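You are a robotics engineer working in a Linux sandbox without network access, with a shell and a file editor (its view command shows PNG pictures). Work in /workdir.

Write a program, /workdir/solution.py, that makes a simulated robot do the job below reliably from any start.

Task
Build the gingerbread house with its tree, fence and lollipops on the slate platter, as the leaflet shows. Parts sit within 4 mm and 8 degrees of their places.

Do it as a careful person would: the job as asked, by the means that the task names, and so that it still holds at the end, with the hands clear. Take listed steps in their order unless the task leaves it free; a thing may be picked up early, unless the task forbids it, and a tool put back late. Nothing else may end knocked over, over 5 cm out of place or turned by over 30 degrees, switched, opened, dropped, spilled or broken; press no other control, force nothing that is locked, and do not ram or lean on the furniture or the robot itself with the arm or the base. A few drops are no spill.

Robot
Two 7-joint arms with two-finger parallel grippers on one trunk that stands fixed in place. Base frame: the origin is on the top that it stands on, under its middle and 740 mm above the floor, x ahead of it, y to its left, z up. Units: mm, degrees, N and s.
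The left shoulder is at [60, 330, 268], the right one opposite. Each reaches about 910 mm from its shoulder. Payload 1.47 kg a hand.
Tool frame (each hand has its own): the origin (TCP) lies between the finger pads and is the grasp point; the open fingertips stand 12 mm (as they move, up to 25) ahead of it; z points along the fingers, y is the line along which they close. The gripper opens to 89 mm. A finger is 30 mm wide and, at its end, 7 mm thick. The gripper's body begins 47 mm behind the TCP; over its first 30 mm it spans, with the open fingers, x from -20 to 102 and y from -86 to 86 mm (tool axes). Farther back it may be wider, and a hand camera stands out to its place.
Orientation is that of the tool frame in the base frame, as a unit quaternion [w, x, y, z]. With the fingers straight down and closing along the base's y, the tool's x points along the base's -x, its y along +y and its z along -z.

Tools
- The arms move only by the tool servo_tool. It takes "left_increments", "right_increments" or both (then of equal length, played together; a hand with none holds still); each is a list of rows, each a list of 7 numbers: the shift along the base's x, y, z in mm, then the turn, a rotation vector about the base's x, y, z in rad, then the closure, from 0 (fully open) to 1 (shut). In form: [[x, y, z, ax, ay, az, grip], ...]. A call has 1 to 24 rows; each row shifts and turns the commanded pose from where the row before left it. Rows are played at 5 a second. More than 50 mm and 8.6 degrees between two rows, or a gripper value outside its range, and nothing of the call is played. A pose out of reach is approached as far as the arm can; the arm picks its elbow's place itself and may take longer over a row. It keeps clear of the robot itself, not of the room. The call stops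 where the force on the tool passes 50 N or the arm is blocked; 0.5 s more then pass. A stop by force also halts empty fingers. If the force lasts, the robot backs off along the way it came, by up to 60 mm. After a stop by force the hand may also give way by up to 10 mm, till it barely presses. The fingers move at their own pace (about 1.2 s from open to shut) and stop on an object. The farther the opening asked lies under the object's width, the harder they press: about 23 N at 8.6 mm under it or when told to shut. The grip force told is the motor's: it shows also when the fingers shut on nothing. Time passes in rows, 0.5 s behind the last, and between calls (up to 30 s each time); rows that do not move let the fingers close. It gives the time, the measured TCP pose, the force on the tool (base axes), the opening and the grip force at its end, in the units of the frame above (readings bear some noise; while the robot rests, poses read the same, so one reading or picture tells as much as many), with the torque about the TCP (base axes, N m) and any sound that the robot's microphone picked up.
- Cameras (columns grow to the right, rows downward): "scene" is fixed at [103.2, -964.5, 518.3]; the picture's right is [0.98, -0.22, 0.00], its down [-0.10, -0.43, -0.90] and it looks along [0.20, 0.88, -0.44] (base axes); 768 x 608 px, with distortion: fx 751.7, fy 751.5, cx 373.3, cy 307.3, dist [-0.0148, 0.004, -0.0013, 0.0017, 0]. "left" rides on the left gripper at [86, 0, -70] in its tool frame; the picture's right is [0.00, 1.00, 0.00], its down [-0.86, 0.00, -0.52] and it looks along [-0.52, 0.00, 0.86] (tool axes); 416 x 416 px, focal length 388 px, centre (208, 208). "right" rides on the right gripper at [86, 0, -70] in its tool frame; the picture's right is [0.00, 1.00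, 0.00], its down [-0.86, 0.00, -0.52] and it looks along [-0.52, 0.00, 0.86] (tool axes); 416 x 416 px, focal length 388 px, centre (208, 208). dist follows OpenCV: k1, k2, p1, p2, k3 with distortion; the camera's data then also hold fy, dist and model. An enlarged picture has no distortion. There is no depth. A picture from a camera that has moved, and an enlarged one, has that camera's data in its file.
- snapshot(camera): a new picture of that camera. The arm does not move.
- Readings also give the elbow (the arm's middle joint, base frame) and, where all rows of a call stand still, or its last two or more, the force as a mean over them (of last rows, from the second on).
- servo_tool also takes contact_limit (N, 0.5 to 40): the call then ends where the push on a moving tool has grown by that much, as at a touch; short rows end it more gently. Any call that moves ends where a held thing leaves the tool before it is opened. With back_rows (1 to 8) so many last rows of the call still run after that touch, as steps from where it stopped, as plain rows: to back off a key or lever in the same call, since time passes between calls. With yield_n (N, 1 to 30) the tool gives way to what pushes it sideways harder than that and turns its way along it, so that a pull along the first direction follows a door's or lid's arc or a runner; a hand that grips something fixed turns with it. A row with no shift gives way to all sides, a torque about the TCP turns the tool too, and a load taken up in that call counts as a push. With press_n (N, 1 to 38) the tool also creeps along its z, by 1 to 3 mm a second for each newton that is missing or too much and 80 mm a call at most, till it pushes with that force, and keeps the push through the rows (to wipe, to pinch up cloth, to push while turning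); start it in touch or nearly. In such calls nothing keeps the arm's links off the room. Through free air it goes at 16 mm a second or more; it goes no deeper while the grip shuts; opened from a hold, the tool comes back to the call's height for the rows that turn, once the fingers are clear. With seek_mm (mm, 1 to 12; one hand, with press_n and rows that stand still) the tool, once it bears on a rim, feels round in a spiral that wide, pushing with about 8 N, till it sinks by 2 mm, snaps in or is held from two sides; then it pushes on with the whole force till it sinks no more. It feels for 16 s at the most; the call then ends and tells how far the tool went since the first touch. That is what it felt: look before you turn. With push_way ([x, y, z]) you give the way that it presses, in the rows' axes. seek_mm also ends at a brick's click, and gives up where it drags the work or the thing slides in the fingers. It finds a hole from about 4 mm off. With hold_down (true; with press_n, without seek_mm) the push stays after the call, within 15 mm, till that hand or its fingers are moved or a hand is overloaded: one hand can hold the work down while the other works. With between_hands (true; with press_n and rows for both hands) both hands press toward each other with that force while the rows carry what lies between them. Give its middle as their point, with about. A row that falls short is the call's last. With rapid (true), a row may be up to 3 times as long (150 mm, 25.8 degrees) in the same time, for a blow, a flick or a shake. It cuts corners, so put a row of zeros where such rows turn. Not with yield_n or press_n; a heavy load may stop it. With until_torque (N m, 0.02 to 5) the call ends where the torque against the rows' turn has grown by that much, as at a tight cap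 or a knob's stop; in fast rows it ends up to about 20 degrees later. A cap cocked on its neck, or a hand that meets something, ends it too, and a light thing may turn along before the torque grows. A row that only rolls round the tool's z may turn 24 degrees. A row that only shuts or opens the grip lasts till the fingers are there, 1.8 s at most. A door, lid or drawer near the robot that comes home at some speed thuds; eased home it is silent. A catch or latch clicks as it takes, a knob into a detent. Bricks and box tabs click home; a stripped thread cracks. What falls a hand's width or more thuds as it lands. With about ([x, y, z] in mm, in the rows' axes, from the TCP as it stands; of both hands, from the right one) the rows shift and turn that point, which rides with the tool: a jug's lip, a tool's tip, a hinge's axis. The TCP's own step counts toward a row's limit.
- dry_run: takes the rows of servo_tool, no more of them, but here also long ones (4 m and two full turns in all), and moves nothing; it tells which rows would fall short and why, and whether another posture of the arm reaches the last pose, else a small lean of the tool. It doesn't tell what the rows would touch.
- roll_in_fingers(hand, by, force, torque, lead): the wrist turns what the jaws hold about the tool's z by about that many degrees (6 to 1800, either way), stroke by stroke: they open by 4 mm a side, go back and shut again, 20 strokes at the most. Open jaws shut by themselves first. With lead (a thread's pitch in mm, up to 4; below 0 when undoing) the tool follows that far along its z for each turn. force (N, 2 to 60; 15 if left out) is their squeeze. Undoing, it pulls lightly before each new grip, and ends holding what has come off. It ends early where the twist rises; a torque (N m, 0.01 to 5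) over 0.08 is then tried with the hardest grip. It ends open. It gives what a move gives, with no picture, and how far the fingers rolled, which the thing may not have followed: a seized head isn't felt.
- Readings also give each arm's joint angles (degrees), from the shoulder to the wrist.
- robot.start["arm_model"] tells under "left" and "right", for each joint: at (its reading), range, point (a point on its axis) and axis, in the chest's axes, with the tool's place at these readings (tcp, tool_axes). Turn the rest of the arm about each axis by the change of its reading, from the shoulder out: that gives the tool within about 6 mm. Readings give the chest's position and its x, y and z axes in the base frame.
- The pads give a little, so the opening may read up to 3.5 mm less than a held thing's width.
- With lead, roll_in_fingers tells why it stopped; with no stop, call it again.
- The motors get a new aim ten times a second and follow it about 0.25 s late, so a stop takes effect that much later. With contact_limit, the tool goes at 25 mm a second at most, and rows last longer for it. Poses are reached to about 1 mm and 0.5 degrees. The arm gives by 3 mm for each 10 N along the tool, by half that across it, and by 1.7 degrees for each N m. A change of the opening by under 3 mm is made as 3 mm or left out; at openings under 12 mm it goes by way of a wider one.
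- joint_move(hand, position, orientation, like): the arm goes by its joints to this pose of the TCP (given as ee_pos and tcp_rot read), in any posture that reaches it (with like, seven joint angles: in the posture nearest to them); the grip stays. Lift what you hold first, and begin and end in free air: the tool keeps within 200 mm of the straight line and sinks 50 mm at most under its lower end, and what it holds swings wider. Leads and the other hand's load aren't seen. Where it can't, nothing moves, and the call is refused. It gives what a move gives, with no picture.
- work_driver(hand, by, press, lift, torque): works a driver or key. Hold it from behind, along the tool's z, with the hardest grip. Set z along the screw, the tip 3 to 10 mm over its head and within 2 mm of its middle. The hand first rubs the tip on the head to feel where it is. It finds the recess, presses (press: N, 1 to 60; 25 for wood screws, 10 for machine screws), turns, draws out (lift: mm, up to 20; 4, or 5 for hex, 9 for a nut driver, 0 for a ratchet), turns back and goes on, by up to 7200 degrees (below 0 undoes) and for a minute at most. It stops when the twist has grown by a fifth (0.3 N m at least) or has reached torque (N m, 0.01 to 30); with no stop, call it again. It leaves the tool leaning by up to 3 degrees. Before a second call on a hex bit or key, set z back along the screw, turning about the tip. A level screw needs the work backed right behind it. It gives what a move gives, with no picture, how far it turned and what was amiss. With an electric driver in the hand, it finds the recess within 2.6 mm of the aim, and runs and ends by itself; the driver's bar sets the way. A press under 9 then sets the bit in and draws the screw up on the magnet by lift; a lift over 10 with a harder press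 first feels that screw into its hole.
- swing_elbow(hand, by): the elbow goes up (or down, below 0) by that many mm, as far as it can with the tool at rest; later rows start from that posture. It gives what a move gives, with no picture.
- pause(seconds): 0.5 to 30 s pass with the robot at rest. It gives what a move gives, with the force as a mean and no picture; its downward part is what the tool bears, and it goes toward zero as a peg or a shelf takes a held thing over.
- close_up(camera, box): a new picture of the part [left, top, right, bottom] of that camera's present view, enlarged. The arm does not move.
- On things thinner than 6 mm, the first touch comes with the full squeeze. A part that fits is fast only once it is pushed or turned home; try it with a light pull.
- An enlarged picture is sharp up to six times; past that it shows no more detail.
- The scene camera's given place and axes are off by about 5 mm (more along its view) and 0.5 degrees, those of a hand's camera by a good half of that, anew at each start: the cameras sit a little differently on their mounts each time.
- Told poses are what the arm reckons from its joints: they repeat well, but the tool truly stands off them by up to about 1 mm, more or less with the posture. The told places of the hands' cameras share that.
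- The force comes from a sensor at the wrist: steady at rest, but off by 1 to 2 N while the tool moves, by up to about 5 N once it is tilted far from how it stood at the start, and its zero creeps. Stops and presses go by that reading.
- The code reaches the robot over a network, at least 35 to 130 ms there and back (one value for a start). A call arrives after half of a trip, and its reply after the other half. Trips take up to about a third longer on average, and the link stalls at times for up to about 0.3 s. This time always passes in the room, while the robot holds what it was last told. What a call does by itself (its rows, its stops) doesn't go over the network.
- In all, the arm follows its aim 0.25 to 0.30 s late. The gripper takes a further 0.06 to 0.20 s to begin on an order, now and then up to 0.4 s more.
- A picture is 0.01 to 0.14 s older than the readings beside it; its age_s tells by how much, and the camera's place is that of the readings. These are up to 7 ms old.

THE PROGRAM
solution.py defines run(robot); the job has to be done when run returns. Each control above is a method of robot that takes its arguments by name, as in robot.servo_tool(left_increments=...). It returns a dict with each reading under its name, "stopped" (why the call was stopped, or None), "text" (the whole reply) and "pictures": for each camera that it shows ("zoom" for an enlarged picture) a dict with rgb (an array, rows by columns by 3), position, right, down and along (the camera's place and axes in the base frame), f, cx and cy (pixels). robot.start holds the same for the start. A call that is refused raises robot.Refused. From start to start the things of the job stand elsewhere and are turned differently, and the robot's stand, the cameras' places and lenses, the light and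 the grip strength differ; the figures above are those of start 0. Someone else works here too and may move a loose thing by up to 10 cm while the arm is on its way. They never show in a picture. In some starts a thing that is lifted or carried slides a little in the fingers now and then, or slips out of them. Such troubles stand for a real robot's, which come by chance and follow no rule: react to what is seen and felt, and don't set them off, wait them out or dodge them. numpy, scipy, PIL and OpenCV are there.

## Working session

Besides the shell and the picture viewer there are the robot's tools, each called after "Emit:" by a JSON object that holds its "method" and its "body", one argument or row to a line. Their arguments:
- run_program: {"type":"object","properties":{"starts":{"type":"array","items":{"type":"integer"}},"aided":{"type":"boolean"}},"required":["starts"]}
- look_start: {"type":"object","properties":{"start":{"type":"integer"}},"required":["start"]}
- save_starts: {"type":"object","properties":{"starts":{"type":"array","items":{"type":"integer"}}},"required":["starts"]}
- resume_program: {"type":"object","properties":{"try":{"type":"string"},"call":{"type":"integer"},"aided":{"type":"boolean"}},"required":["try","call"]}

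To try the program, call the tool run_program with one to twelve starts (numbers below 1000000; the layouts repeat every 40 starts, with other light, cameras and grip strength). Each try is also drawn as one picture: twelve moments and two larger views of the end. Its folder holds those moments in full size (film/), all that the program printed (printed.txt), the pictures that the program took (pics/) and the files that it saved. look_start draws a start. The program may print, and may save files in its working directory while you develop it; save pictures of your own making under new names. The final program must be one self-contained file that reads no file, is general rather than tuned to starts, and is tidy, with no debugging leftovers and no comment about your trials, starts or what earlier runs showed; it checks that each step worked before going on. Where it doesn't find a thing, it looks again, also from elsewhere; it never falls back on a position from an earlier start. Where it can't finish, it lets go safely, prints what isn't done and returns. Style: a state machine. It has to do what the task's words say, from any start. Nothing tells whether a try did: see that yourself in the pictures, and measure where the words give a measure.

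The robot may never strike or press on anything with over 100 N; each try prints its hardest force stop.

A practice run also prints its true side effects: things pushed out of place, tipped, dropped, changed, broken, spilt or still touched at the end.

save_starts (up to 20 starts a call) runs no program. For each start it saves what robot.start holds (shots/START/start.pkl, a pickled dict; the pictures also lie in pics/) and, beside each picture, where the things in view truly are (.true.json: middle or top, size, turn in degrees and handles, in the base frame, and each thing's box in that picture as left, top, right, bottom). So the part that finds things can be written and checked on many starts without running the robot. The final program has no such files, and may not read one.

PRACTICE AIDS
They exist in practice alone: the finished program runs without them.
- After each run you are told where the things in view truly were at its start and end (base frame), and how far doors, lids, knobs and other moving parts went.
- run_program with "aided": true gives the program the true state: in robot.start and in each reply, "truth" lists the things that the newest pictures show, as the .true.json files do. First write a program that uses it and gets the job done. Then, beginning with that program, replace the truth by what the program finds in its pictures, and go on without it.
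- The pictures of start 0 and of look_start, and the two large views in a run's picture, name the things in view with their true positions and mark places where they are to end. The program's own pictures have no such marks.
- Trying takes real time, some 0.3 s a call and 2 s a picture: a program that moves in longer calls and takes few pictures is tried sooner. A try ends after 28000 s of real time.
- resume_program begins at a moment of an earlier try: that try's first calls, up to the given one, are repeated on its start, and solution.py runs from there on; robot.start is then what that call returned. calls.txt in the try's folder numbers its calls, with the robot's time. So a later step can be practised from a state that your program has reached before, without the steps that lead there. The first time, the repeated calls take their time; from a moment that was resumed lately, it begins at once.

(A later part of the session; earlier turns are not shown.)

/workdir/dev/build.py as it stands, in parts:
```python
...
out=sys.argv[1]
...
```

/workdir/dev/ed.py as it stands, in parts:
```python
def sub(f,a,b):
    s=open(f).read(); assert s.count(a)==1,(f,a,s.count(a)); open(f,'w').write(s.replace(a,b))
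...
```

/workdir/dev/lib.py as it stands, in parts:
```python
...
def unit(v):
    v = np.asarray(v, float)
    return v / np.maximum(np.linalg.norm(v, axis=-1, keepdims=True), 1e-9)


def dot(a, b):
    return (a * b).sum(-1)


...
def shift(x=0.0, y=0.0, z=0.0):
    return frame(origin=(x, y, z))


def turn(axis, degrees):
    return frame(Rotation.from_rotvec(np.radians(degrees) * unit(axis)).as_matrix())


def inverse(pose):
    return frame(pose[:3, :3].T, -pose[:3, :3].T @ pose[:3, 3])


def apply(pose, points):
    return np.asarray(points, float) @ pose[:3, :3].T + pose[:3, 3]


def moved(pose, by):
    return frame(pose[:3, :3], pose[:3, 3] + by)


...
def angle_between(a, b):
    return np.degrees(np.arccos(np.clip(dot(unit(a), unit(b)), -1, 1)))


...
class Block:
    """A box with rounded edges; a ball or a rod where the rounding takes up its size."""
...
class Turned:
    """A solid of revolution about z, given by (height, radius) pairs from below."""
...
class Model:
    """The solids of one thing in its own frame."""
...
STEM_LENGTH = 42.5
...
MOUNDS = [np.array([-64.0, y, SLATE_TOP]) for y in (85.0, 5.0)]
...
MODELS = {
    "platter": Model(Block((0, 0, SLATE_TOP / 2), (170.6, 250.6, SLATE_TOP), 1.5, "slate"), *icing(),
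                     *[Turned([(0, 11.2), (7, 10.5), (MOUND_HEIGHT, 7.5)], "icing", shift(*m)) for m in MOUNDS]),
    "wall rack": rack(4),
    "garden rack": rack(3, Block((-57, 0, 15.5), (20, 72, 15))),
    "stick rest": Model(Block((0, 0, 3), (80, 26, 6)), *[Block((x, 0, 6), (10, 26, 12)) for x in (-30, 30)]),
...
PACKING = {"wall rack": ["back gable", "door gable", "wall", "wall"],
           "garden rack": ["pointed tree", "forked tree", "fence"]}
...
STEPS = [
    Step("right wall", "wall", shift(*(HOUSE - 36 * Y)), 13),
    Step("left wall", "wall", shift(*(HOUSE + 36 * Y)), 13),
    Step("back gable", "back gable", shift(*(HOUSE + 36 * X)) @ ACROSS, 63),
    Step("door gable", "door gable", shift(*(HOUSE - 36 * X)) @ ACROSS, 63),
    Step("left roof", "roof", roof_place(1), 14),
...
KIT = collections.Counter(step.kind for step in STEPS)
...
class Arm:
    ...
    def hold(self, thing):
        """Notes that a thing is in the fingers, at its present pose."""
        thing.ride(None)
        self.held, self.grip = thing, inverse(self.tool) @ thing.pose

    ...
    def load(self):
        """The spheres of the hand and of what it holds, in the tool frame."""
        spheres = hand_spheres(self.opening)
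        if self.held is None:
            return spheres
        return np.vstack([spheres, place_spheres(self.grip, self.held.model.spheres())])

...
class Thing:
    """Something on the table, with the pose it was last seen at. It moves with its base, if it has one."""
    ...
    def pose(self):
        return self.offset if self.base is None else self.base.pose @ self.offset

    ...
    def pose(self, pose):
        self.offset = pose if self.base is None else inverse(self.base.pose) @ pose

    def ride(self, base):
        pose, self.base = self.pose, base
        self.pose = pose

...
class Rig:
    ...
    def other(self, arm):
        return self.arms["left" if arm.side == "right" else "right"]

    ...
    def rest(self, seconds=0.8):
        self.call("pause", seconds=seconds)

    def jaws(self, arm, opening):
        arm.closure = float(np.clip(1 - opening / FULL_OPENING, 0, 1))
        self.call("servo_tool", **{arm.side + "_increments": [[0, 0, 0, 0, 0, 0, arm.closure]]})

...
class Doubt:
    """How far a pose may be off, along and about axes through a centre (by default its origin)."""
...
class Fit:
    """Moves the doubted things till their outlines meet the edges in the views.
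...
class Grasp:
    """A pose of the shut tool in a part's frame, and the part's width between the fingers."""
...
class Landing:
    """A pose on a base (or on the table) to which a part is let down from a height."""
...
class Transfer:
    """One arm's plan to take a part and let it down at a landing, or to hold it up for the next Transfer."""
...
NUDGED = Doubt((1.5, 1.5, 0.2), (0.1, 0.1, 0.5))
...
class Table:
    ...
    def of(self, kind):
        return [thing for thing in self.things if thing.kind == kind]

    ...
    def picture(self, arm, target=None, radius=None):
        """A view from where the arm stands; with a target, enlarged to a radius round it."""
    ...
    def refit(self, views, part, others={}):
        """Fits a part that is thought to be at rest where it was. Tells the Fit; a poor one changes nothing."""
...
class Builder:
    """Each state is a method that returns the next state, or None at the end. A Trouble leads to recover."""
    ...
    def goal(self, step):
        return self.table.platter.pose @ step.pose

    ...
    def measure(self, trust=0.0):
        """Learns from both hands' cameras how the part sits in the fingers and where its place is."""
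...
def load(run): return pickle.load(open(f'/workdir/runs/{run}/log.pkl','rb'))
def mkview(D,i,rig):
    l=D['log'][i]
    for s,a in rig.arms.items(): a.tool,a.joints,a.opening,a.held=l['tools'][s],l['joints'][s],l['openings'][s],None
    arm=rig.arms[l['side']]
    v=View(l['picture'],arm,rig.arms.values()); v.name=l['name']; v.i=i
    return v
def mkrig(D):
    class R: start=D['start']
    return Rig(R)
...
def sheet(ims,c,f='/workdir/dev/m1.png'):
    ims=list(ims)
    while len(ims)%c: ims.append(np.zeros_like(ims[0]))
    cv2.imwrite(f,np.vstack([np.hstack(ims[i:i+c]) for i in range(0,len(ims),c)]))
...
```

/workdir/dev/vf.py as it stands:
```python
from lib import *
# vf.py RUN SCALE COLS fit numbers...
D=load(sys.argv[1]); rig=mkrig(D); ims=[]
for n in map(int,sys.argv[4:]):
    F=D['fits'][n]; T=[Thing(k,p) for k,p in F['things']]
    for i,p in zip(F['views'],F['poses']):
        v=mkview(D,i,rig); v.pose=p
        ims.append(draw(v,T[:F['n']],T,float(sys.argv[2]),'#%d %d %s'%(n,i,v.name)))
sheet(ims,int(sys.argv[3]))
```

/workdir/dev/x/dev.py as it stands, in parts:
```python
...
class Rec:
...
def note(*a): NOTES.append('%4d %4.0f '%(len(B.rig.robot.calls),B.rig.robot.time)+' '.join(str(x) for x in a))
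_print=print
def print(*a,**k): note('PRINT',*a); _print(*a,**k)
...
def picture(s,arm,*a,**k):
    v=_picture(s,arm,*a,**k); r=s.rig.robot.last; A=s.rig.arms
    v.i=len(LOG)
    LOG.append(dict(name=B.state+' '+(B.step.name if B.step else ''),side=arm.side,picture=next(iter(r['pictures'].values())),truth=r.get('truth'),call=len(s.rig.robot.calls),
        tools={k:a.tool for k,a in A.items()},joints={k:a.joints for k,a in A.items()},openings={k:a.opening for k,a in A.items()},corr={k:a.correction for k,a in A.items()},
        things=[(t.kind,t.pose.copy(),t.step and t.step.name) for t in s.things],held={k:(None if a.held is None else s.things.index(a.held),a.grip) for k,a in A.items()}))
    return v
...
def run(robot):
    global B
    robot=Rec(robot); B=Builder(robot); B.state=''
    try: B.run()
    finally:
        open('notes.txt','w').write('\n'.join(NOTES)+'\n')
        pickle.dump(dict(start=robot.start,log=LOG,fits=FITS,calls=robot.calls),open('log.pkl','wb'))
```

```bash
cd /workdir/dev; cat x/exp5.py x/exp6.py; python3 -c "
import json,glob
f=sorted(glob.glob('/workdir/shots/0/*.true.json')+glob.glob('/workdir/shots/0/pics/*.true.json'));print(f)
d=json.load(open(f[0]))
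for t in (d if isinstance(d,list) else d.get('things',d)):
    if 'lolli' in str(t) or 'slate' in str(t): print(t)
"
```

```text
import pickle
np.set_printoptions(precision=1,suppress=True,linewidth=200)
def run(robot):
    D=pickle.load(open('/workdir/runs/019_start0/log.pkl','rb'))
    robot.start={**D['start'],**robot.start}
    rig=Rig(robot); arm=rig.arms['left']; arm.closure=1-17.1/89
    def tr():
        r=robot.snapshot(camera='right'); t=[t for t in r['truth'] if 'lolli' in t['name'] and t['centre'][1]<-60][0]
        return '%s t%s z%s'%(t['centre'][:2],t['tilt'],t['foot_top_z'][0])
    home=arm.tool.copy(); side=unit(np.cross(Z,home[:3,1])); print(home[:3,3],side,home[:3,2],arm.opening)
    print(tr())
    for d in (0,2.4,-2.4,1.7,3.2,-3.2,0,1.2,-1.2,2.4):
        rig.move(arm,[moved(home,2.5*Z)],1.5); rig.move(arm,[moved(home,2.5*Z+d*side)],1.0)
        rig.glide(arm,[moved(home,-1*Z+d*side)],1.0,contact_limit=2); rig.rest(); o=['d=%.1f %s'%(d,arm.tool[:3,3]-home[:3,3]),tr()]
        rig.jaws(arm,27); o+=['| rel',tr()]
        rig.rest(20); o+=['| 20s',tr()]
        rig.jaws(arm,17.1); print(*o,'sq',arm.squeeze)
np.set_printoptions(precision=1,suppress=True,linewidth=200)
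def run(robot):
    rig=Rig(robot); table=Table(rig); things=table.obstacles()
    for a in rig.arms.values(): rig.park(a,things)
    A=rig.arms['left']; Bm=rig.arms['right']
    def go(arm,tool):
        qs=arm.postures(tool); rig.travel(arm,qs[np.argmin(arm.awkwardness(qs))],things)
    ta=shift(330,-60,230)@turn(X,-45)@POINTING_DOWN
    for yawA,opA in ((0,56),(90,56)):
      rig.park(Bm,things); rig.jaws(A,opA); go(A,ta@turn(Z,yawA))
      for yawB in (0,-90):
       for off in (0,25,50):
        tb=shift(330,-60,230)@turn(X,45)@POINTING_DOWN
        tb=moved(tb,off*ta[:3,2])@turn(Z,yawB)
        try: rig.jaws(Bm,18); go(Bm,tb@shift(z=-150))
        except Exception as e: print('X',yawA,yawB,off,e); continue
        d=unit(Bm.tool[:3,2]); rows=[[*(d*35),0,0,0,Bm.closure]]*2+[[*(d*4),0,0,0,Bm.closure]]*22
        r=robot.dry_run(right_increments=[[float(x) for x in w] for w in rows])
        sa=place_spheres(A.tool,hand_spheres(A.opening)); out=[]
        for k in (2,7,12,17,22,24):
            sb=place_spheres(moved(Bm.tool,d*(70+4*(k-2))),hand_spheres(18))
            out.append('%d:%.0f/%.0f'%(k,sphere_gap(sa[:34],sb[:34]),sphere_gap(sa,sb)))
        print(yawA,yawB,off,*out,'|',r['text'][:210].replace('\n',' '))
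['/workdir/shots/0/pics/000_left.true.json', '/workdir/shots/0/pics/000_right.true.json', '/workdir/shots/0/pics/000_scene.true.json']
{'name': 'slate platter', 'centre': [383.0, -109.0, 12.0], 'size': [250.0, 170.0, 24.0], 'yaw': -90.0, 'tilt': 0, 'foot_top_z': [0.0, 24.0], 'box': [0, 0, 293, 106]}
{'name': 'orange lollipop', 'centre': [489.0, -454.0, 6.0], 'size': [19.0, 19.0, 52.0], 'yaw': 160.0, 'tilt': 78, 'foot_top_z': [-10.0, 22.0]}
{'name': 'orange lollipop', 'centre': [217.0, -240.0, 6.0], 'size': [19.0, 19.0, 52.0], 'yaw': 144.0, 'tilt': 80, 'foot_top_z': [-9.0, 22.0]}
```

```bash
cd /workdir; sed -n 474,492p runs/025_start4/calls.txt; cat dev/mk.sh dev/build.py dev/ed.py; python3 - <<'E'
import pickle
D=pickle.load(open('/workdir/runs/025_start4/log.pkl','rb'))
for i in range(470,486): print(i+1,D['calls'][i][0],D['calls'][i][2].get('time') if not isinstance(D['calls'][i][2],str) else 'REF')
E
```

```text
474 833.1 s pause
475 833.3 s snapshot
476 834.8 s pause
477 834.9 s close_up
478 837.2 s servo_tool
479 838.9 s servo_tool
480 840.0 s servo_tool
481 841.9 s servo_tool
482 843.3 s pause
483 843.4 s snapshot
484 844.9 s pause
485 845.1 s close_up
486 850.9 s joint_move
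487 854.2 s joint_move
488 855.7 s pause
489 855.9 s snapshot
490 857.8 s joint_move
491 859.3 s pause
492 859.5 s snapshot
cd /workdir; python3 dev/build.py dev/lib.py dev/x/truth.py dev/x/viz.py; python3 dev/build.py solution.py dev/x/dev.py $@; python3 -m py_compile solution.py && python3 -m pyflakes solution.py 2>/dev/null | head
import sys,glob
# usage: build.py out [extra files...]   (concatenates dev/src/*.py and the extras)
out=sys.argv[1]
parts=[open(f).read() for f in sorted(glob.glob('/workdir/dev/src/*.py'))]+[open(f).read() for f in sys.argv[2:]]
open(out,'w').write('\n\n\n'.join(p.strip('\n') for p in parts)+'\n')
def sub(f,a,b):
    s=open(f).read(); assert s.count(a)==1,(f,a,s.count(a)); open(f,'w').write(s.replace(a,b))
def cut(f,a,b,new):
    s=open(f).read(); i=s.index(a); j=s.index(b,i) if b else len(s); open(f,'w').write(s[:i]+new+s[j:])
import glob
G,P,A,S,R,V,F,N,L,T,M=sorted(glob.glob('/workdir/dev/src/*.py')); DEV='/workdir/dev/x/dev.py'
471 snapshot None
472 pause 826.1
473 close_up None
474 servo_tool 831.6
475 pause 833.1
476 snapshot None
477 pause 834.8
478 close_up None
479 servo_tool 837.2
480 servo_tool 838.9
481 servo_tool 840.0
482 servo_tool 841.9
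483 pause 843.3
484 snapshot None
485 pause 844.9
486 close_up None
```

```bash
cd /workdir/dev; python3 - <<'E'
from ed import *
sub(DEV,"""    robot=Rec(robot); B=Builder(robot); B.state=''
    try: B.run()""","""    if 'RESUME' in globals():
        D=pickle.load(open('/workdir/runs/%s/log.pkl'%RESUME[0],'rb')); robot.start={**D['start'],**robot.start}
    robot=Rec(robot); B=Builder(robot); B.state=''
    if 'RESUME' in globals(): restore_builder(B,D['log'][RESUME[1]])
    try: experiment(B) if 'experiment' in globals() else B.run()""")
sub(DEV,"def run(robot):","""def restore_builder(B,l):
    T=B.table; T.things=[Thing(k,p) for k,p,s in l['things']]; T.unseen=[]
    T.bare_spots=l.get('bare',np.array([[200,-100],[200,0]]))
    for t,(k,p,s) in zip(T.things,l['things']):
        t.step=next((x for x in STEPS if x.name==s),None)
        if t.step: t.ride(T.platter)
        elif k in KIT:
            for rk in PACKING:
                if k in PACKING[rk] and T.of(rk) and np.linalg.norm((p-T.of(rk)[0].pose)[:2,3])<65 and p[2,2]>0.9 and abs(p[2,3]-8)<2: t.ride(T.of(rk)[0])
    for s,a in B.rig.arms.items():
        a.correction,a.calibrated=l['corr'][s],True; a.closure=1-a.opening/89
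        if l['held'][s][0] is not None:
            a.held,a.grip=T.things[l['held'][s][0]],l['held'][s][1]; a.held.ride(None); a.held.pose=a.tool@a.grip; a.closure=1-(a.opening-1.3)/89
    B.step=next((x for x in STEPS if l['name'].endswith(x.name)),None)
def truth(name):
    return [t for t in B.rig.robot.last.get('truth') or [] if name in t['name']]
def run(robot):""")
sub(DEV,"things=[(t.kind,t.pose.copy(),t.step and t.step.name) for t in s.things],","bare=s.bare_spots,things=[(t.kind,t.pose.copy(),t.step and t.step.name) for t in s.things],")
E
cat > x/exp7.py <<'E'
RESUME=('025_start4',128)
def experiment(B):
    rig,table=B.rig,B.table; arm=rig.holder; part=arm.held; other=rig.other(arm)
    arm.closure=1-17.1/89
    grasp=Grasp(inverse(arm.grip),19)
    landing=Landing('lollipop',B.goal(B.step),19,table.platter)
    B.plan=Transfer(0,arm,part,grasp,landing,None,None); B.watching=True
    x=unit(np.cross(arm.tool[:3,1],Z)); y=np.cross(Z,x); home=arm.tool.copy()
    tilt=lambda:[t['tilt'] for t in truth('lolli') if t['centre'][2]>20]
    lean=lambda:np.degrees([dot(part.pose[:3,2],x),dot(part.pose[:3,2],y)])
    for ox,oy in [(0,0),(0,0),(1,0),(-1,0),(0,1),(0,-1),(2,0),(-2,0),(0,2),(0,-2),(0,0),(0,0)]:
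        want=unit(Z+np.radians(ox)*x+np.radians(oy)*y); out=[]
        for k in range(4):
            try: B.measure(trust=6)
            except Trouble as e: out.append('unsure'); break
            out.append('%s%s'%(lean(),tilt()))
            if angle_between(part.pose[:3,2],want)<0.6 or k==3: break
            tip=apply(part.pose,-STEM_LENGTH*Z); s=part.pose[:3,2]
            move=shift(*tip)@turn(np.cross(s,want),angle_between(s,want))@shift(*-tip)
            rig.move(arm,[move@arm.tool],1.0)
        part.ride(table.platter); arm.held=None; rig.jaws(arm,27); rig.rest(3)
        views=[table.picture(arm),table.picture(other,part.middle,50)]; fit=table.refit(views,part,{table.platter:NUDGED})
        _print((ox,oy),*out,'-> true',tilt(),'seen',lean(),'m%.2f'%fit.match[part])
        note('RESULT',(ox,oy),*out,'-> true',tilt(),'seen',lean())
        s=part.pose[:3,2]; ball=part.pose[:3,3]; tip=apply(part.pose,-STEM_LENGTH*Z)
        base=moved(home,ball-apply(home,inverse(grasp.tool)[:3,3]))
        rig.move(arm,[shift(*ball)@turn(np.cross(Z,s),angle_between(s,Z))@shift(*-ball)@base],2)
        rig.jaws(arm,17.1); arm.hold(part)
E
sh mk.sh dev/x/exp7.py
```

```text
(no output)
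```

Emit:
{"method": "resume_program", "body": {
  "try": "025_start4",
  "call": 477,
  "aided": true
}}

```text
start 4: the program ran to its end; ended at 1175 s after 259 calls; force stops 0; side effects: lollipop is still touched; picture: runs/026_start4/film.png
truly, at the start (base frame, mm): slate platter middle [370.0, -110.0, 12.0], turned -90.0 degrees; gingerbread side wall middle [331.0, 145.0, 36.0], turned -105.0 degrees; gingerbread side wall middle [368.0, 136.0, 36.0], turned -105.0 degrees; gingerbread door gable middle [405.0, 126.0, 52.0], turned -105.0 degrees; gingerbread back gable middle [441.0, 116.0, 52.0], turned -105.0 degrees; gingerbread roof panel middle [186.0, -233.0, 11.0], turned 122.0 degrees; striped candy stick middle [243.0, -73.0, 12.0], turned -9.0 degrees; forked tree biscuit middle [424.0, -332.0, 37.0], turned -90.0 degrees; pointed tree biscuit middle [462.0, -332.0, 45.0], turned -90.0 degrees; fence biscuit middle [386.0, -332.0, 26.0], turned -90.0 degrees; orange lollipop middle [314.0, -418.0, 6.0], turned 22.0 degrees; orange lollipop middle [474.0, -234.0, 6.0], turned -127.0 degrees; gingerbread leaflet middle [628.0, -65.0, 133.0], turned -90.0 degrees; wall biscuit holder middle [386.0, 131.0, 9.0], turned -105.0 degrees; garden biscuit holder middle [405.0, -332.0, 12.0], turned -90.0 degrees; stick rest middle [243.0, -73.0, 6.0], turned -99.0 degrees
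truly, at the end (base frame, mm): slate platter middle [370.0, -110.0, 12.0], turned -90.0 degrees; gingerbread side wall middle [388.0, -101.0, 40.0], turned 180.0 degrees; gingerbread side wall middle [388.0, -29.0, 40.0], turned 180.0 degrees; gingerbread door gable middle [353.0, -64.0, 56.0], turned -90.0 degrees; gingerbread back gable middle [424.0, -64.0, 56.0], turned -90.0 degrees; gingerbread roof panel middle [388.0, -33.0, 90.0], turned -90.0 degrees; gingerbread roof panel middle [389.0, -96.0, 90.0], turned -90.0 degrees; striped candy stick middle [388.0, -64.0, 107.0], turned -90.0 degrees; forked tree biscuit middle [405.0, -188.0, 41.0], turned -89.0 degrees; pointed tree biscuit middle [404.0, -189.0, 49.0], turned 1.0 degrees; fence biscuit middle [318.0, -185.0, 30.0], turned -89.0 degrees; orange lollipop middle [305.0, -28.0, 38.0], turned 22.0 degrees; orange lollipop middle [474.0, -234.0, 6.0], turned -127.0 degrees; stick rest middle [243.0, -73.0, 6.0], turned -99.0 degrees; wall biscuit holder middle [386.0, 131.0, 9.0], turned -104.0 degrees; orange biscuit cutter middle [295.0, 270.0, 16.0], turned -21.0 degrees
(0, 0) [-1.5 -3.5][0] [5.5 0.6][5] [-3.1 -1.3][7] [ 2.2 -0.2][6] -> true [10] seen [1.8 3.7] m0.78
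(0, 0) [0.2 3.5][9] [-0.2  0.4][6] -> true [10] seen [-0.2  3.5] m0.83
(1, 0) [0.5 3.7][10] [3.5 1.2][7] [-2.8 -2. ][7] [0.9 2. ][8] -> true [9] seen [2.  1.4] m0.78
(-1, 0) [4.5 2.3][8] [-4.9 -1.5][10] [-0.2 -0. ][8] [ 0.  -0.1][8] -> true [10] seen [ 0.9 -0.8] m0.80
(0, 1) [ 1.4 -1. ][9] [0.1 1. ][12] -> true [10] seen [ 1.5 -0.8] m0.80
(0, -1) [ 4.9 -0.4][10] unsure -> true [10] seen [ 1.7 -3.2] m0.84
(2, 0) [ 1.7 -3.2][10] [ 1.8 -0.3][13] -> true [10] seen [ 2.9 -1.3] m0.76
(-2, 0) [ 2.9 -1.2][9] [-1.7  0.4][14] -> true [10] seen [ 0.8 -2. ] m0.89
(0, 2) [ 0.8 -2. ][10] [0.1 3.5][13] [-0.6  3.6][12] [-0.3  2. ][10] -> true [10] seen [-0.3  1.3] m0.74
(0, -2) [-0.3  1.3][9] [ 0.1 -1.7][7] -> true [9] seen [-1.5 -2.6] m0.80
(0, 0) [-1.5 -2.6][9] [-0.2 -0.1][8] -> true [10] seen [-1.7  1.6] m0.83
(0, 0) [-1.6  1.6][10] [-0.2  0. ][8] -> true [9] seen [-0.8 -0.3] m0.76
```

```bash
cd /workdir/dev; head -20 ../runs/026_start4/notes.txt | cut -c1-200; python3 vf.py 026_start4 1.5 4 1 3 5 7
```

```text
   4  839    fit#0 [0, 1] P m0.64/264 [ 0.2 -0.2] | lollipo m0.83/100 [ 2.1  0.2 -1.4] [-0.   0.2  0.3] 
   4  839    stem margin 5.3 turned 3.6
   4  839    fit#1 [0, 1] P m0.63/263 [ 0.  -0.1] | lollipo m0.72/93 [ 0.   0.1 -0.1] [-0.1 -0.3 -0.1] 
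   9  844    fit#2 [2, 3] P m0.57/328 [-0.1  0.1] | lollipo m0.71/100 [ 1.5 -0.5  0.8] [0.9 5.1 1.2] 
   9  844    stem margin 7.1 turned 3.0
   9  844    fit#3 [2, 3] P m0.58/329 [0. 0.] | lollipo m0.72/98 [ 0.5 -0.3  0.6] [0.7 2.7 0.6] 
  14  850    fit#4 [4, 5] P m0.66/252 [0.1 0.1] | lollipo m0.69/100 [-0.4 -0.5 -0.7] [ 1.2 -2.6  1.7] 
  14  850    stem margin 6.3 turned 3.4
  14  850    fit#5 [4, 5] P m0.63/252 [0.1 0. ] | lollipo m0.63/95 [-0.1  0.  -0.1] [-0.  -0.2 -0. ] 
  19  856    fit#6 [6, 7] P m0.59/257 [-0.1 -0.2] | lollipo m0.71/100 [ 1.2 -0.4  0.8] [0.9 4.9 1. ] 
  19  856    stem margin 6.4 turned 2.0
  19  856    fit#7 [6, 7] P m0.59/256 [ 0. -0.] | lollipo m0.62/99 [ 0.  -0.1  0.2] [0.1 0.4 0.1] 
  25  865    fit#8 [8, 9] P m0.62/240 [-0.   0.1] | lollipo m0.78/127 [-1.1 -0.8  0. ] [ 2.3 -3.2  0.1] 
  25  865 RESULT (0, 0) [-1.5 -3.5][0] [5.5 0.6][5] [-3.1 -1.3][7] [ 2.2 -0.2][6] -> true [10] seen [1.8 3.7]
  31  870    fit#9 [10, 11] P m0.66/342 [0.1 0. ] | lollipo m0.69/116 [2.1 0.2 2. ] [-1.   9.7 -2.1] 
  31  870    stem margin 7.2 turned 1.0
  31  870    fit#10 [10, 11] P m0.66/343 [ 0. -0.] | lollipo m0.58/101 [ 0.2 -0.1 -0.3] [-0.1 -0.4 -0.1] 
  36  876    fit#11 [12, 13] P m0.63/272 [ 0. -0.] | lollipo m0.67/102 [ 1.3 -0.1  0.9] [0.5 3.2 1.2] 
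  36  876    stem margin 10.1 turned 0.0
  36  876    fit#12 [12, 13] P m0.62/273 [0. 0.] | lollipo m0.59/100 [-0.1  0.2  0.3] [-0.1 -0.3 -0.1] 
```

View /workdir/dev/m1.png

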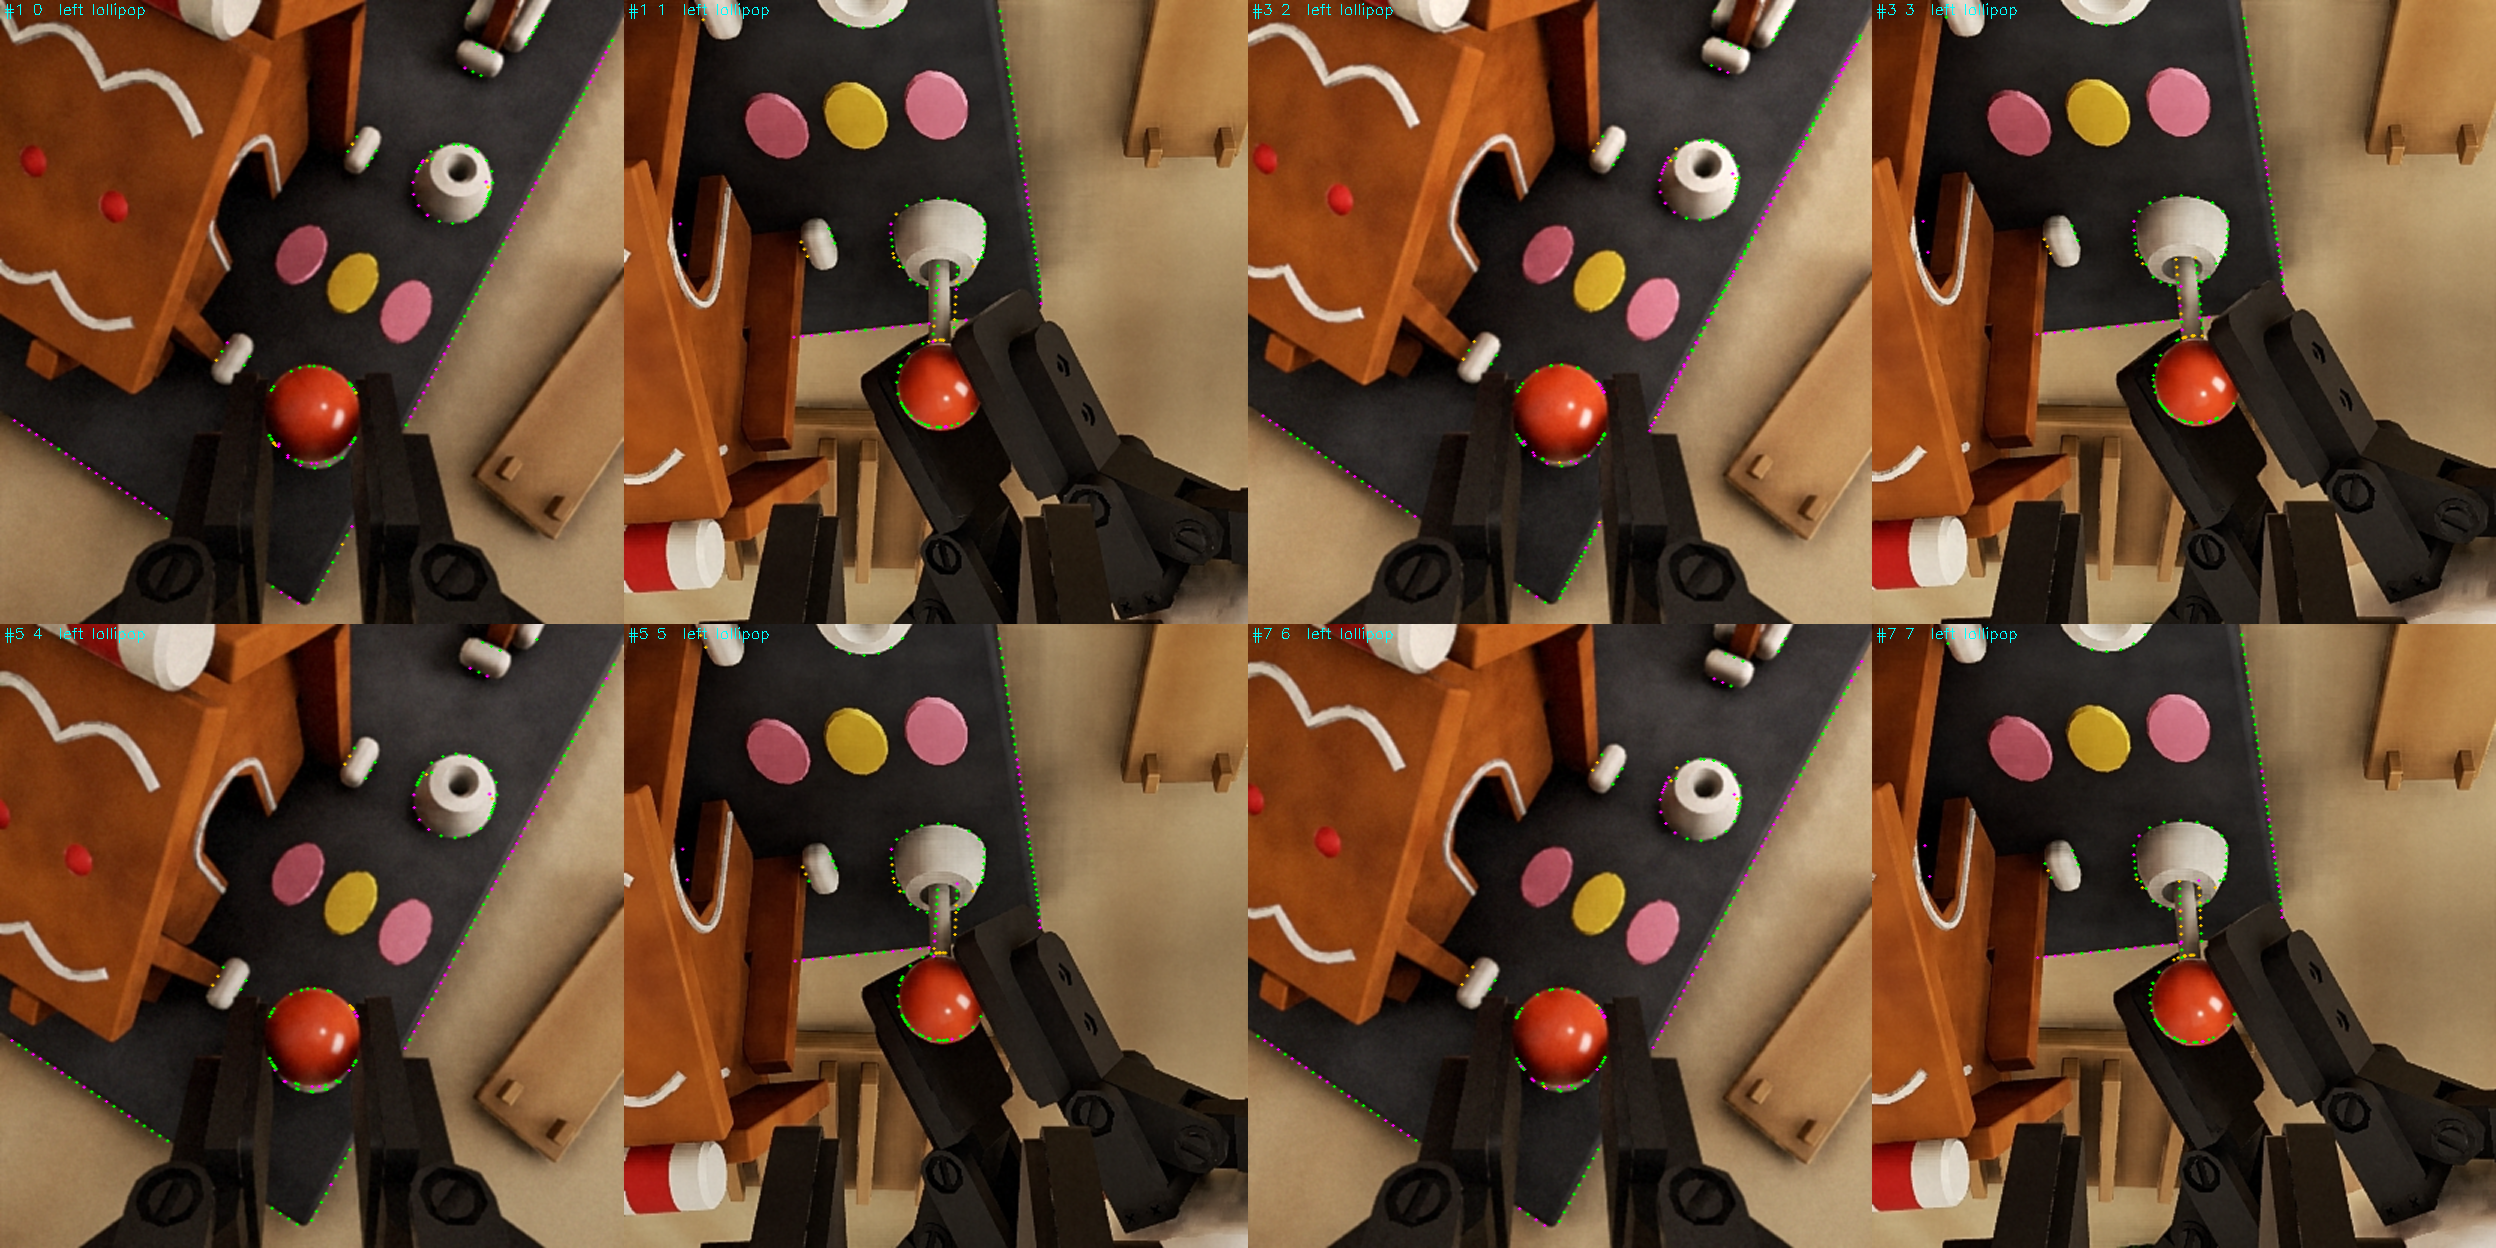

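```bash
cd /workdir; for r in 022_start0 023_start0 024_start0; do echo $r; cat runs/$r/printed.txt | cut -c1-220; done
```

```text
022_start0
[ 253.5 -102.2  115.6] [-1.  0.  0.] [ 0.7  0.  -0.8]
held [320.0, -102.0, 38.0] tilt 2 yaw 97.0 [12.0, 65.0]
d=0.0 held [ 0.1  0.1 -1.2] [320.0, -102.0, 38.0] tilt 2 yaw 97.0 [12.0, 65.0]
 released [320.0, -102.0, 38.0] tilt 2 yaw 97.0 [12.0, 65.0]
 30s [320.0, -102.0, 38.0] tilt 2 yaw 97.0 [12.0, 65.0]
 90s [320.0, -102.0, 38.0] tilt 2 yaw 97.0 [12.0, 65.0]
 squeeze 0.0
d=2.4 held [-2.2  0.4 -1.1] [320.0, -102.0, 38.0] tilt 2 yaw 97.0 [12.0, 65.0]
 released [320.0, -102.0, 38.0] tilt 2 yaw 97.0 [12.0, 65.0]
 30s [320.0, -102.0, 38.0] tilt 2 yaw 97.0 [12.0, 65.0]
 90s [320.0, -102.0, 38.0] tilt 2 yaw 97.0 [12.0, 65.0]
 squeeze 0.1
d=-2.4 held [ 1.5  0.  -0.8] [320.0, -102.0, 38.0] tilt 2 yaw 97.0 [12.0, 65.0]
 released [320.0, -102.0, 38.0] tilt 2 yaw 97.0 [12.0, 65.0]
 30s [320.0, -102.0, 38.0] tilt 2 yaw 97.0 [12.0, 65.0]
 90s [320.0, -102.0, 38.0] tilt 2 yaw 97.0 [12.0, 65.0]
 squeeze 0.0
d=1.7 held [-2.  -0.4 -0.6] [320.0, -102.0, 38.0] tilt 2 yaw 97.0 [12.0, 65.0]
 released [320.0, -102.0, 38.0] tilt 2 yaw 97.0 [12.0, 65.0]
 30s [320.0, -102.0, 38.0] tilt 2 yaw 97.0 [12.0, 65.0]
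 90s [320.0, -102.0, 38.0] tilt 2 yaw 97.0 [12.0, 65.0]
 squeeze 0.2
d=3.2 held [-3.6 -0.1 -1.1] [320.0, -102.0, 38.0] tilt 2 yaw 97.0 [12.0, 65.0]
 released [320.0, -102.0, 38.0] tilt 2 yaw 97.0 [12.0, 65.0]
 30s [320.0, -102.0, 38.0] tilt 2 yaw 97.0 [12.0, 65.0]
 90s [320.0, -102.0, 38.0] tilt 2 yaw 97.0 [12.0, 65.0]
 squeeze 0.1
023_start0
[ 299.5 -102.9   62.5] [-1.  0.  0.] [ 0.7  0.  -0.8] 18.4
[319.0, -103.0] t0 z13.0
d=0.0 [-0.1 -0.3 -0.3] [319.0, -103.0] t0 z12.0 | rel [320.0, -104.0] t0 z12.0 | 20s [320.0, -104.0] t0 z12.0 sq 2.2
d=2.4 [-3.2 -0.2 -0.5] [318.0, -103.0] t4 z11.0 | rel [317.0, -103.0] t5 z11.0 | 20s [317.0, -103.0] t5 z11.0 sq 2.5
d=-2.4 [ 2.6  0.  -0.6] [321.0, -103.0] t3 z11.0 | rel [321.0, -103.0] t4 z11.0 | 20s [321.0, -103.0] t4 z11.0 sq 2.8
d=1.7 [-1.7 -0.4 -1. ] [318.0, -104.0] t2 z12.0 | rel [316.0, -102.0] t10 z10.0 | 20s [316.0, -102.0] t10 z10.0 sq 2.0
d=3.2 [-2.9  0.5 -1.3] [316.0, -103.0] t10 z11.0 | rel [316.0, -103.0] t10 z10.0 | 20s [316.0, -103.0] t10 z10.0 sq 2.3
d=-3.2 [ 2.9 -0.7 -0.5] [319.0, -104.0] t1 z12.0 | rel [319.0, -103.0] t0 z12.0 | 20s [319.0, -103.0] t0 z12.0 sq 2.5
d=0.0 [ 0.  -0.2 -0.6] [317.0, -103.0] t5 z11.0 | rel [316.0, -103.0] t10 z10.0 | 20s [316.0, -103.0] t10 z10.0 sq 2.6
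d=1.2 [-1.6 -0.2 -0.3] [315.0, -103.0] t13 z11.0 | rel [316.0, -103.0] t10 z10.0 | 20s [316.0, -103.0] t10 z10.0 sq 2.2
d=-1.2 [ 1.5  0.  -0.1] [318.0, -103.0] t5 z11.0 | rel [316.0, -103.0] t10 z11.0 | 20s [316.0, -103.0] t10 z11.0 sq 2.5
d=2.4 [-3.1  0.3  1.1] [315.0, -103.0] t11 z12.0 | rel [316.0, -103.0] t10 z10.0 | 20s [316.0, -103.0] t10 z10.0 sq 2.5
024_start0
0 0 0 2:15/12 7:-3/-3 12:-11/-11 17:-11/-17 22:3/-14 24:-4/-19 | every row is in reach
0 0 25 2:16/16 7:1/1 12:-7/-7 17:-7/-8 22:4/-13 24:-4/-13 | every row is in reach
0 0 50 2:27/27 7:15/15 12:8/8 17:8/5 22:15/-6 24:13/-11 | every row is in reach
0 -90 0 2:15/13 7:-4/-4 12:-6/-6 17:-6/-6 22:3/0 24:-5/-8 | every row is in reach
0 -90 25 2:16/16 7:1/1 12:-6/-6 17:-6/-6 22:3/2 24:-4/-4 | every row is in reach
0 -90 50 2:27/27 7:15/15 12:14/14 17:14/14 22:16/16 24:14/13 | every row is in reach
90 0 0 2:45/45 7:27/27 12:14/14 17:13/13 22:13/13 24:13/6 | every row is in reach
90 0 25 2:45/45 7:27/27 12:14/14 17:13/13 22:13/13 24:13/13 | every row is in reach
90 0 50 2:48/48 7:32/32 12:22/22 17:18/18 22:18/18 24:18/16 | every row is in reach
90 -90 0 2:44/44 7:26/26 12:13/13 17:6/6 22:6/4 24:6/1 | every row is in reach
90 -90 25 2:44/44 7:26/26 12:13/13 17:6/6 22:6/4 24:6/1 | every row is in reach
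90 -90 50 2:48/48 7:32/32 12:21/21 17:18/18 22:18/17 24:18/16 | every row is in reach
```

```bash
cd /workdir/dev; cat > t10.py <<'E'
from lib import *
MODELS['ball']=Model(Block((0,0,0),[19]*3,9.5,'candy'))
MODELS['mound']=Model(Turned([(0,11.2),(7,10.5),(12,7.5)],'icing'))
D=load('026_start4'); rig=mkrig(D)
def views(ii):
    for s,a in rig.arms.items(): a.correction=D['log'][ii[0]]['corr'][s]
    return [mkview(D,i,rig) for i in ii]
ims=[]
for i in range(0,len(D['log'])-1,2):
    l=D['log'][i]; T=[Thing(k,p) for k,p,s in l['things']]
    P=[t for t in T if t.kind=='platter'][0]; L=[t for t in T if t.kind=='lollipop' and t.pose[2,3]>30][0]
    tt=[t['tilt'] for t in l['truth'] if 'lolli' in t['name'] and t['centre'][2]>20]
    V=views([i,i+1]); out=[]
    for vs in (V,V[:1]):
        b=Thing('ball',shift(*L.pose[:2,3],54.5)); p0=P.pose
        for reach in(6,2): f=Fit(vs,{P:NUDGED,b:Doubt((3,3,2 if len(vs)>1 else .2),0.01)},[t for t in T if t is not L],reach)
        o=apply(inverse(P.pose),b.pose[:3,3])-MOUNDS[0]
        out.append('%s r%.1f m%.2f P%.2f'%(o,np.hypot(*o[:2]),f.match[b],f.match[P])); P.pose=p0
    print(i,'held' if l['held']['right'][0] is not None else 'free',tt,*out)
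E
python3 t10.py | head -48
```

```text
0 held [0] [-0.15  0.36 42.66] r0.4 m0.77 P0.64 [-0.01  0.43 42.82] r0.4 m0.69 P0.58
2 held [5] [-3.31  0.2  42.76] r3.3 m0.77 P0.57 [-3.2   0.23 42.83] r3.2 m0.75 P0.50
4 held [7] [-1.07 -3.86 42.16] r4.0 m0.76 P0.65 [-1.03 -3.87 42.91] r4.0 m0.70 P0.62
6 held [6] [-3.07 -2.16 43.14] r3.8 m0.75 P0.58 [-2.92 -2.12 42.94] r3.6 m0.67 P0.51
8 free [10] [-4.97 -3.77 42.91] r6.2 m0.82 P0.61 [-5.   -3.76 42.95] r6.3 m0.67 P0.59
10 held [9] [-4.55 -3.5  43.09] r5.7 m0.57 P0.66 [-4.51 -3.48 43.01] r5.7 m0.62 P0.62
12 held [6] [-2.74 -2.9  42.47] r4.0 m0.66 P0.61 [-2.63 -2.75 43.04] r3.8 m0.61 P0.54
14 free [10] [-4.61 -4.68 42.96] r6.6 m0.80 P0.63 [-4.59 -4.64 43.05] r6.5 m0.68 P0.59
16 held [10] [-4.76 -4.68 42.24] r6.7 m0.75 P0.56 [-4.71 -4.63 43.01] r6.6 m0.54 P0.49
18 held [7] [-2.86 -3.18 42.33] r4.3 m0.60 P0.65 [-2.84 -3.07 43.01] r4.2 m0.45 P0.61
20 held [7] [-0.82 -4.78 42.61] r4.8 m0.71 P0.67 [-0.68 -4.72 43.03] r4.8 m0.57 P0.59
22 held [8] [-3.9  -3.15 42.49] r5.0 m0.66 P0.70 [-3.79 -3.02 43.02] r4.8 m0.59 P0.67
24 free [9] [-4.27 -3.57 43.01] r5.6 m0.81 P0.66 [-4.26 -3.55 43.05] r5.5 m0.71 P0.68
26 held [8] [-3.72 -3.25 42.39] r4.9 m0.67 P0.65 [-3.64 -3.19 43.04] r4.8 m0.51 P0.59
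28 held [10] [-0.19 -6.57 43.61] r6.6 m0.68 P0.67 [-0.06 -6.55 43.03] r6.6 m0.50 P0.62
30 held [8] [-2.74 -4.65 43.53] r5.4 m0.63 P0.63 [-2.59 -4.65 43.06] r5.3 m0.58 P0.57
32 held [8] [-2.71 -4.64 43.76] r5.4 m0.61 P0.68 [-2.51 -4.62 43.07] r5.3 m0.66 P0.65
34 free [10] [-3.06 -5.5  42.92] r6.3 m0.86 P0.65 [-3.11 -5.47 43.09] r6.3 m0.75 P0.66
36 held [9] [-2.9  -5.34 42.13] r6.1 m0.67 P0.65 [-2.83 -5.23 43.02] r5.9 m0.46 P0.65
38 held [12] [-3.65 -6.94 42.38] r7.8 m0.72 P0.65 [-3.55 -6.88 43.03] r7.7 m0.56 P0.58
40 free [10] [-3.05 -5.59 42.94] r6.4 m0.86 P0.63 [-3.08 -5.55 43.08] r6.4 m0.71 P0.62
42 held [10] [-3.12 -5.5  42.05] r6.3 m0.72 P0.65 [-3.06 -5.36 43.08] r6.2 m0.66 P0.62
44 held [13] [-1.23 -8.11 43.34] r8.2 m0.63 P0.69 [-1.2  -8.17 43.08] r8.3 m0.54 P0.62
46 held [13] [ 0.03 -6.33 44.76] r6.3 m0.70 P0.45 [-1.37 -7.23 43.08] r7.4 m0.65 P0.37
48 free [10] [-0.44 -6.63 45.41] r6.6 m0.80 P0.67 [-0.36 -6.74 43.1 ] r6.8 m0.84 P0.67
50 held [10] [-0.09 -5.9  45.18] r5.9 m0.66 P0.69 [-0.27 -6.53 43.07] r6.5 m0.51 P0.71
52 held [13] [-2.82 -7.63 45.18] r8.1 m0.66 P0.71 [-2.43 -7.81 43.12] r8.2 m0.65 P0.70
54 free [10] [-2.12 -5.9  44.9 ] r6.3 m0.76 P0.66 [-1.92 -6.08 43.13] r6.4 m0.81 P0.67
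56 held [9] [-1.66 -5.45 44.2 ] r5.7 m0.73 P0.68 [-1.69 -5.6  43.13] r5.9 m0.68 P0.69
58 held [13] [-1.14 -8.34 43.17] r8.4 m0.64 P0.71 [-1.13 -8.31 43.15] r8.4 m0.68 P0.66
60 free [10] [-0.69 -6.46 45.23] r6.5 m0.74 P0.64 [-0.58 -6.63 43.19] r6.7 m0.83 P0.64
62 held [10] [-0.14 -5.38 44.97] r5.4 m0.63 P0.69 [-0.13 -5.69 43.19] r5.7 m0.59 P0.71
64 held [13] [-3.01 -8.26 44.92] r8.8 m0.61 P0.67 [-2.67 -8.25 43.2 ] r8.7 m0.61 P0.68
66 held [13] [-1.44 -7.76 43.7 ] r7.9 m0.56 P0.69 [-2.93 -8.73 43.18] r9.2 m0.80 P0.72
68 held [12] [-1.78 -7.89 43.12] r8.1 m0.81 P0.63 [-1.76 -8.32 43.17] r8.5 m0.82 P0.66
70 held [10] [-1.12 -6.46 44.45] r6.6 m0.60 P0.64 [-0.95 -6.52 43.16] r6.6 m0.56 P0.68
72 free [10] [-0.99 -6.27 43.6 ] r6.3 m0.72 P0.66 [-0.95 -6.43 43.16] r6.5 m0.67 P0.66
74 held [9] [-0.32 -5.88 43.62] r5.9 m0.61 P0.63 [-0.35 -6.1  43.16] r6.1 m0.65 P0.69
76 held [7] [ 1.63 -4.52 43.54] r4.8 m0.70 P0.60 [ 1.59 -4.7  43.21] r5.0 m0.70 P0.67
78 free [9] [ 1.95 -5.76 43.39] r6.1 m0.83 P0.64 [ 1.94 -5.91 43.2 ] r6.2 m0.86 P0.71
80 held [9] [ 2.04 -5.49 42.81] r5.9 m0.73 P0.64 [ 2.12 -5.86 43.2 ] r6.2 m0.68 P0.69
82 held [8] [ 0.05 -5.1  43.93] r5.1 m0.74 P0.61 [ 0.01 -5.31 43.26] r5.3 m0.63 P0.66
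84 free [10] [-0.67 -6.52 43.55] r6.6 m0.79 P0.67 [-0.67 -6.69 43.31] r6.7 m0.79 P0.68
86 held [10] [-0.57 -6.51 43.98] r6.5 m0.64 P0.61 [-0.56 -6.63 43.33] r6.7 m0.74 P0.62
88 held [8] [-0.94 -4.72 43.68] r4.8 m0.60 P0.63 [-1.03 -5.15 43.32] r5.3 m0.68 P0.65
90 free [9] [-1.06 -5.66 43.62] r5.8 m0.76 P0.67 [-1.04 -5.84 43.33] r5.9 m0.84 P0.70
```

```bash
cd /workdir/dev; cat t9.py; python3 - <<'E'
from lib import *
ims=[]
for run,ids in (('025_start4',[123,139,142,156,157,176,206,208,210,216,221,226,238,247,330,338]),('025_start1',[106,108,110,116,128,130]),('019_start0',[]),):
    D=load(run); rig=mkrig(D)
    for i in ids:
        l=D['log'][i]; im=l['picture']['rgb'][:,:,::-1].copy()
        cv2.putText(im,'%s %d %s'%(run[-2:],i,[t['tilt'] for t in l['truth'] if 'lolli' in t['name'] and t['centre'][2]>45]),(3,14),0,0.5,(255,255,0),1); ims.append(cv2.resize(im,(330,330)))
sheet(ims,6)
E
```

```text
from lib import *
for run in sys.argv[1:]:
  D=load(run); rig=mkrig(D); seen=set()
  for n,F in enumerate(D['fits']):
    if F['state'] not in('align','insert') or F['things'][1][0]!='lollipop' or tuple(F['views']) in seen: continue
    seen.add(tuple(F['views']))
    T=[Thing(k,p) for k,p in F['things']]; T[0].pose,T[1].pose=F['before']
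    l=D['log'][F['views'][0]]
    for s,a in rig.arms.items(): a.correction=l['corr'][s]
    V=[mkview(D,i,rig) for i in F['views']]; arm=V[0].arm; arm.tool=l['tools'][arm.side]; arm.hold(T[1])
    t0=time.time(); ok=fit_held(V,arm,{T[0]:NUDGED},T); arm.held=None
    tr=min([t for t in l['truth'] if 'lolli' in t['name']],key=lambda t:np.linalg.norm(t['centre']-T[1].middle))
    print(run[4:],n,len(V),ok,(T[1].middle-tr['centre']).round(1),'tilt %.0f vs %d'%(angle_between(T[1].pose[:3,2],Z),tr['tilt']),'%.1fs'%(time.time()-t0))
```

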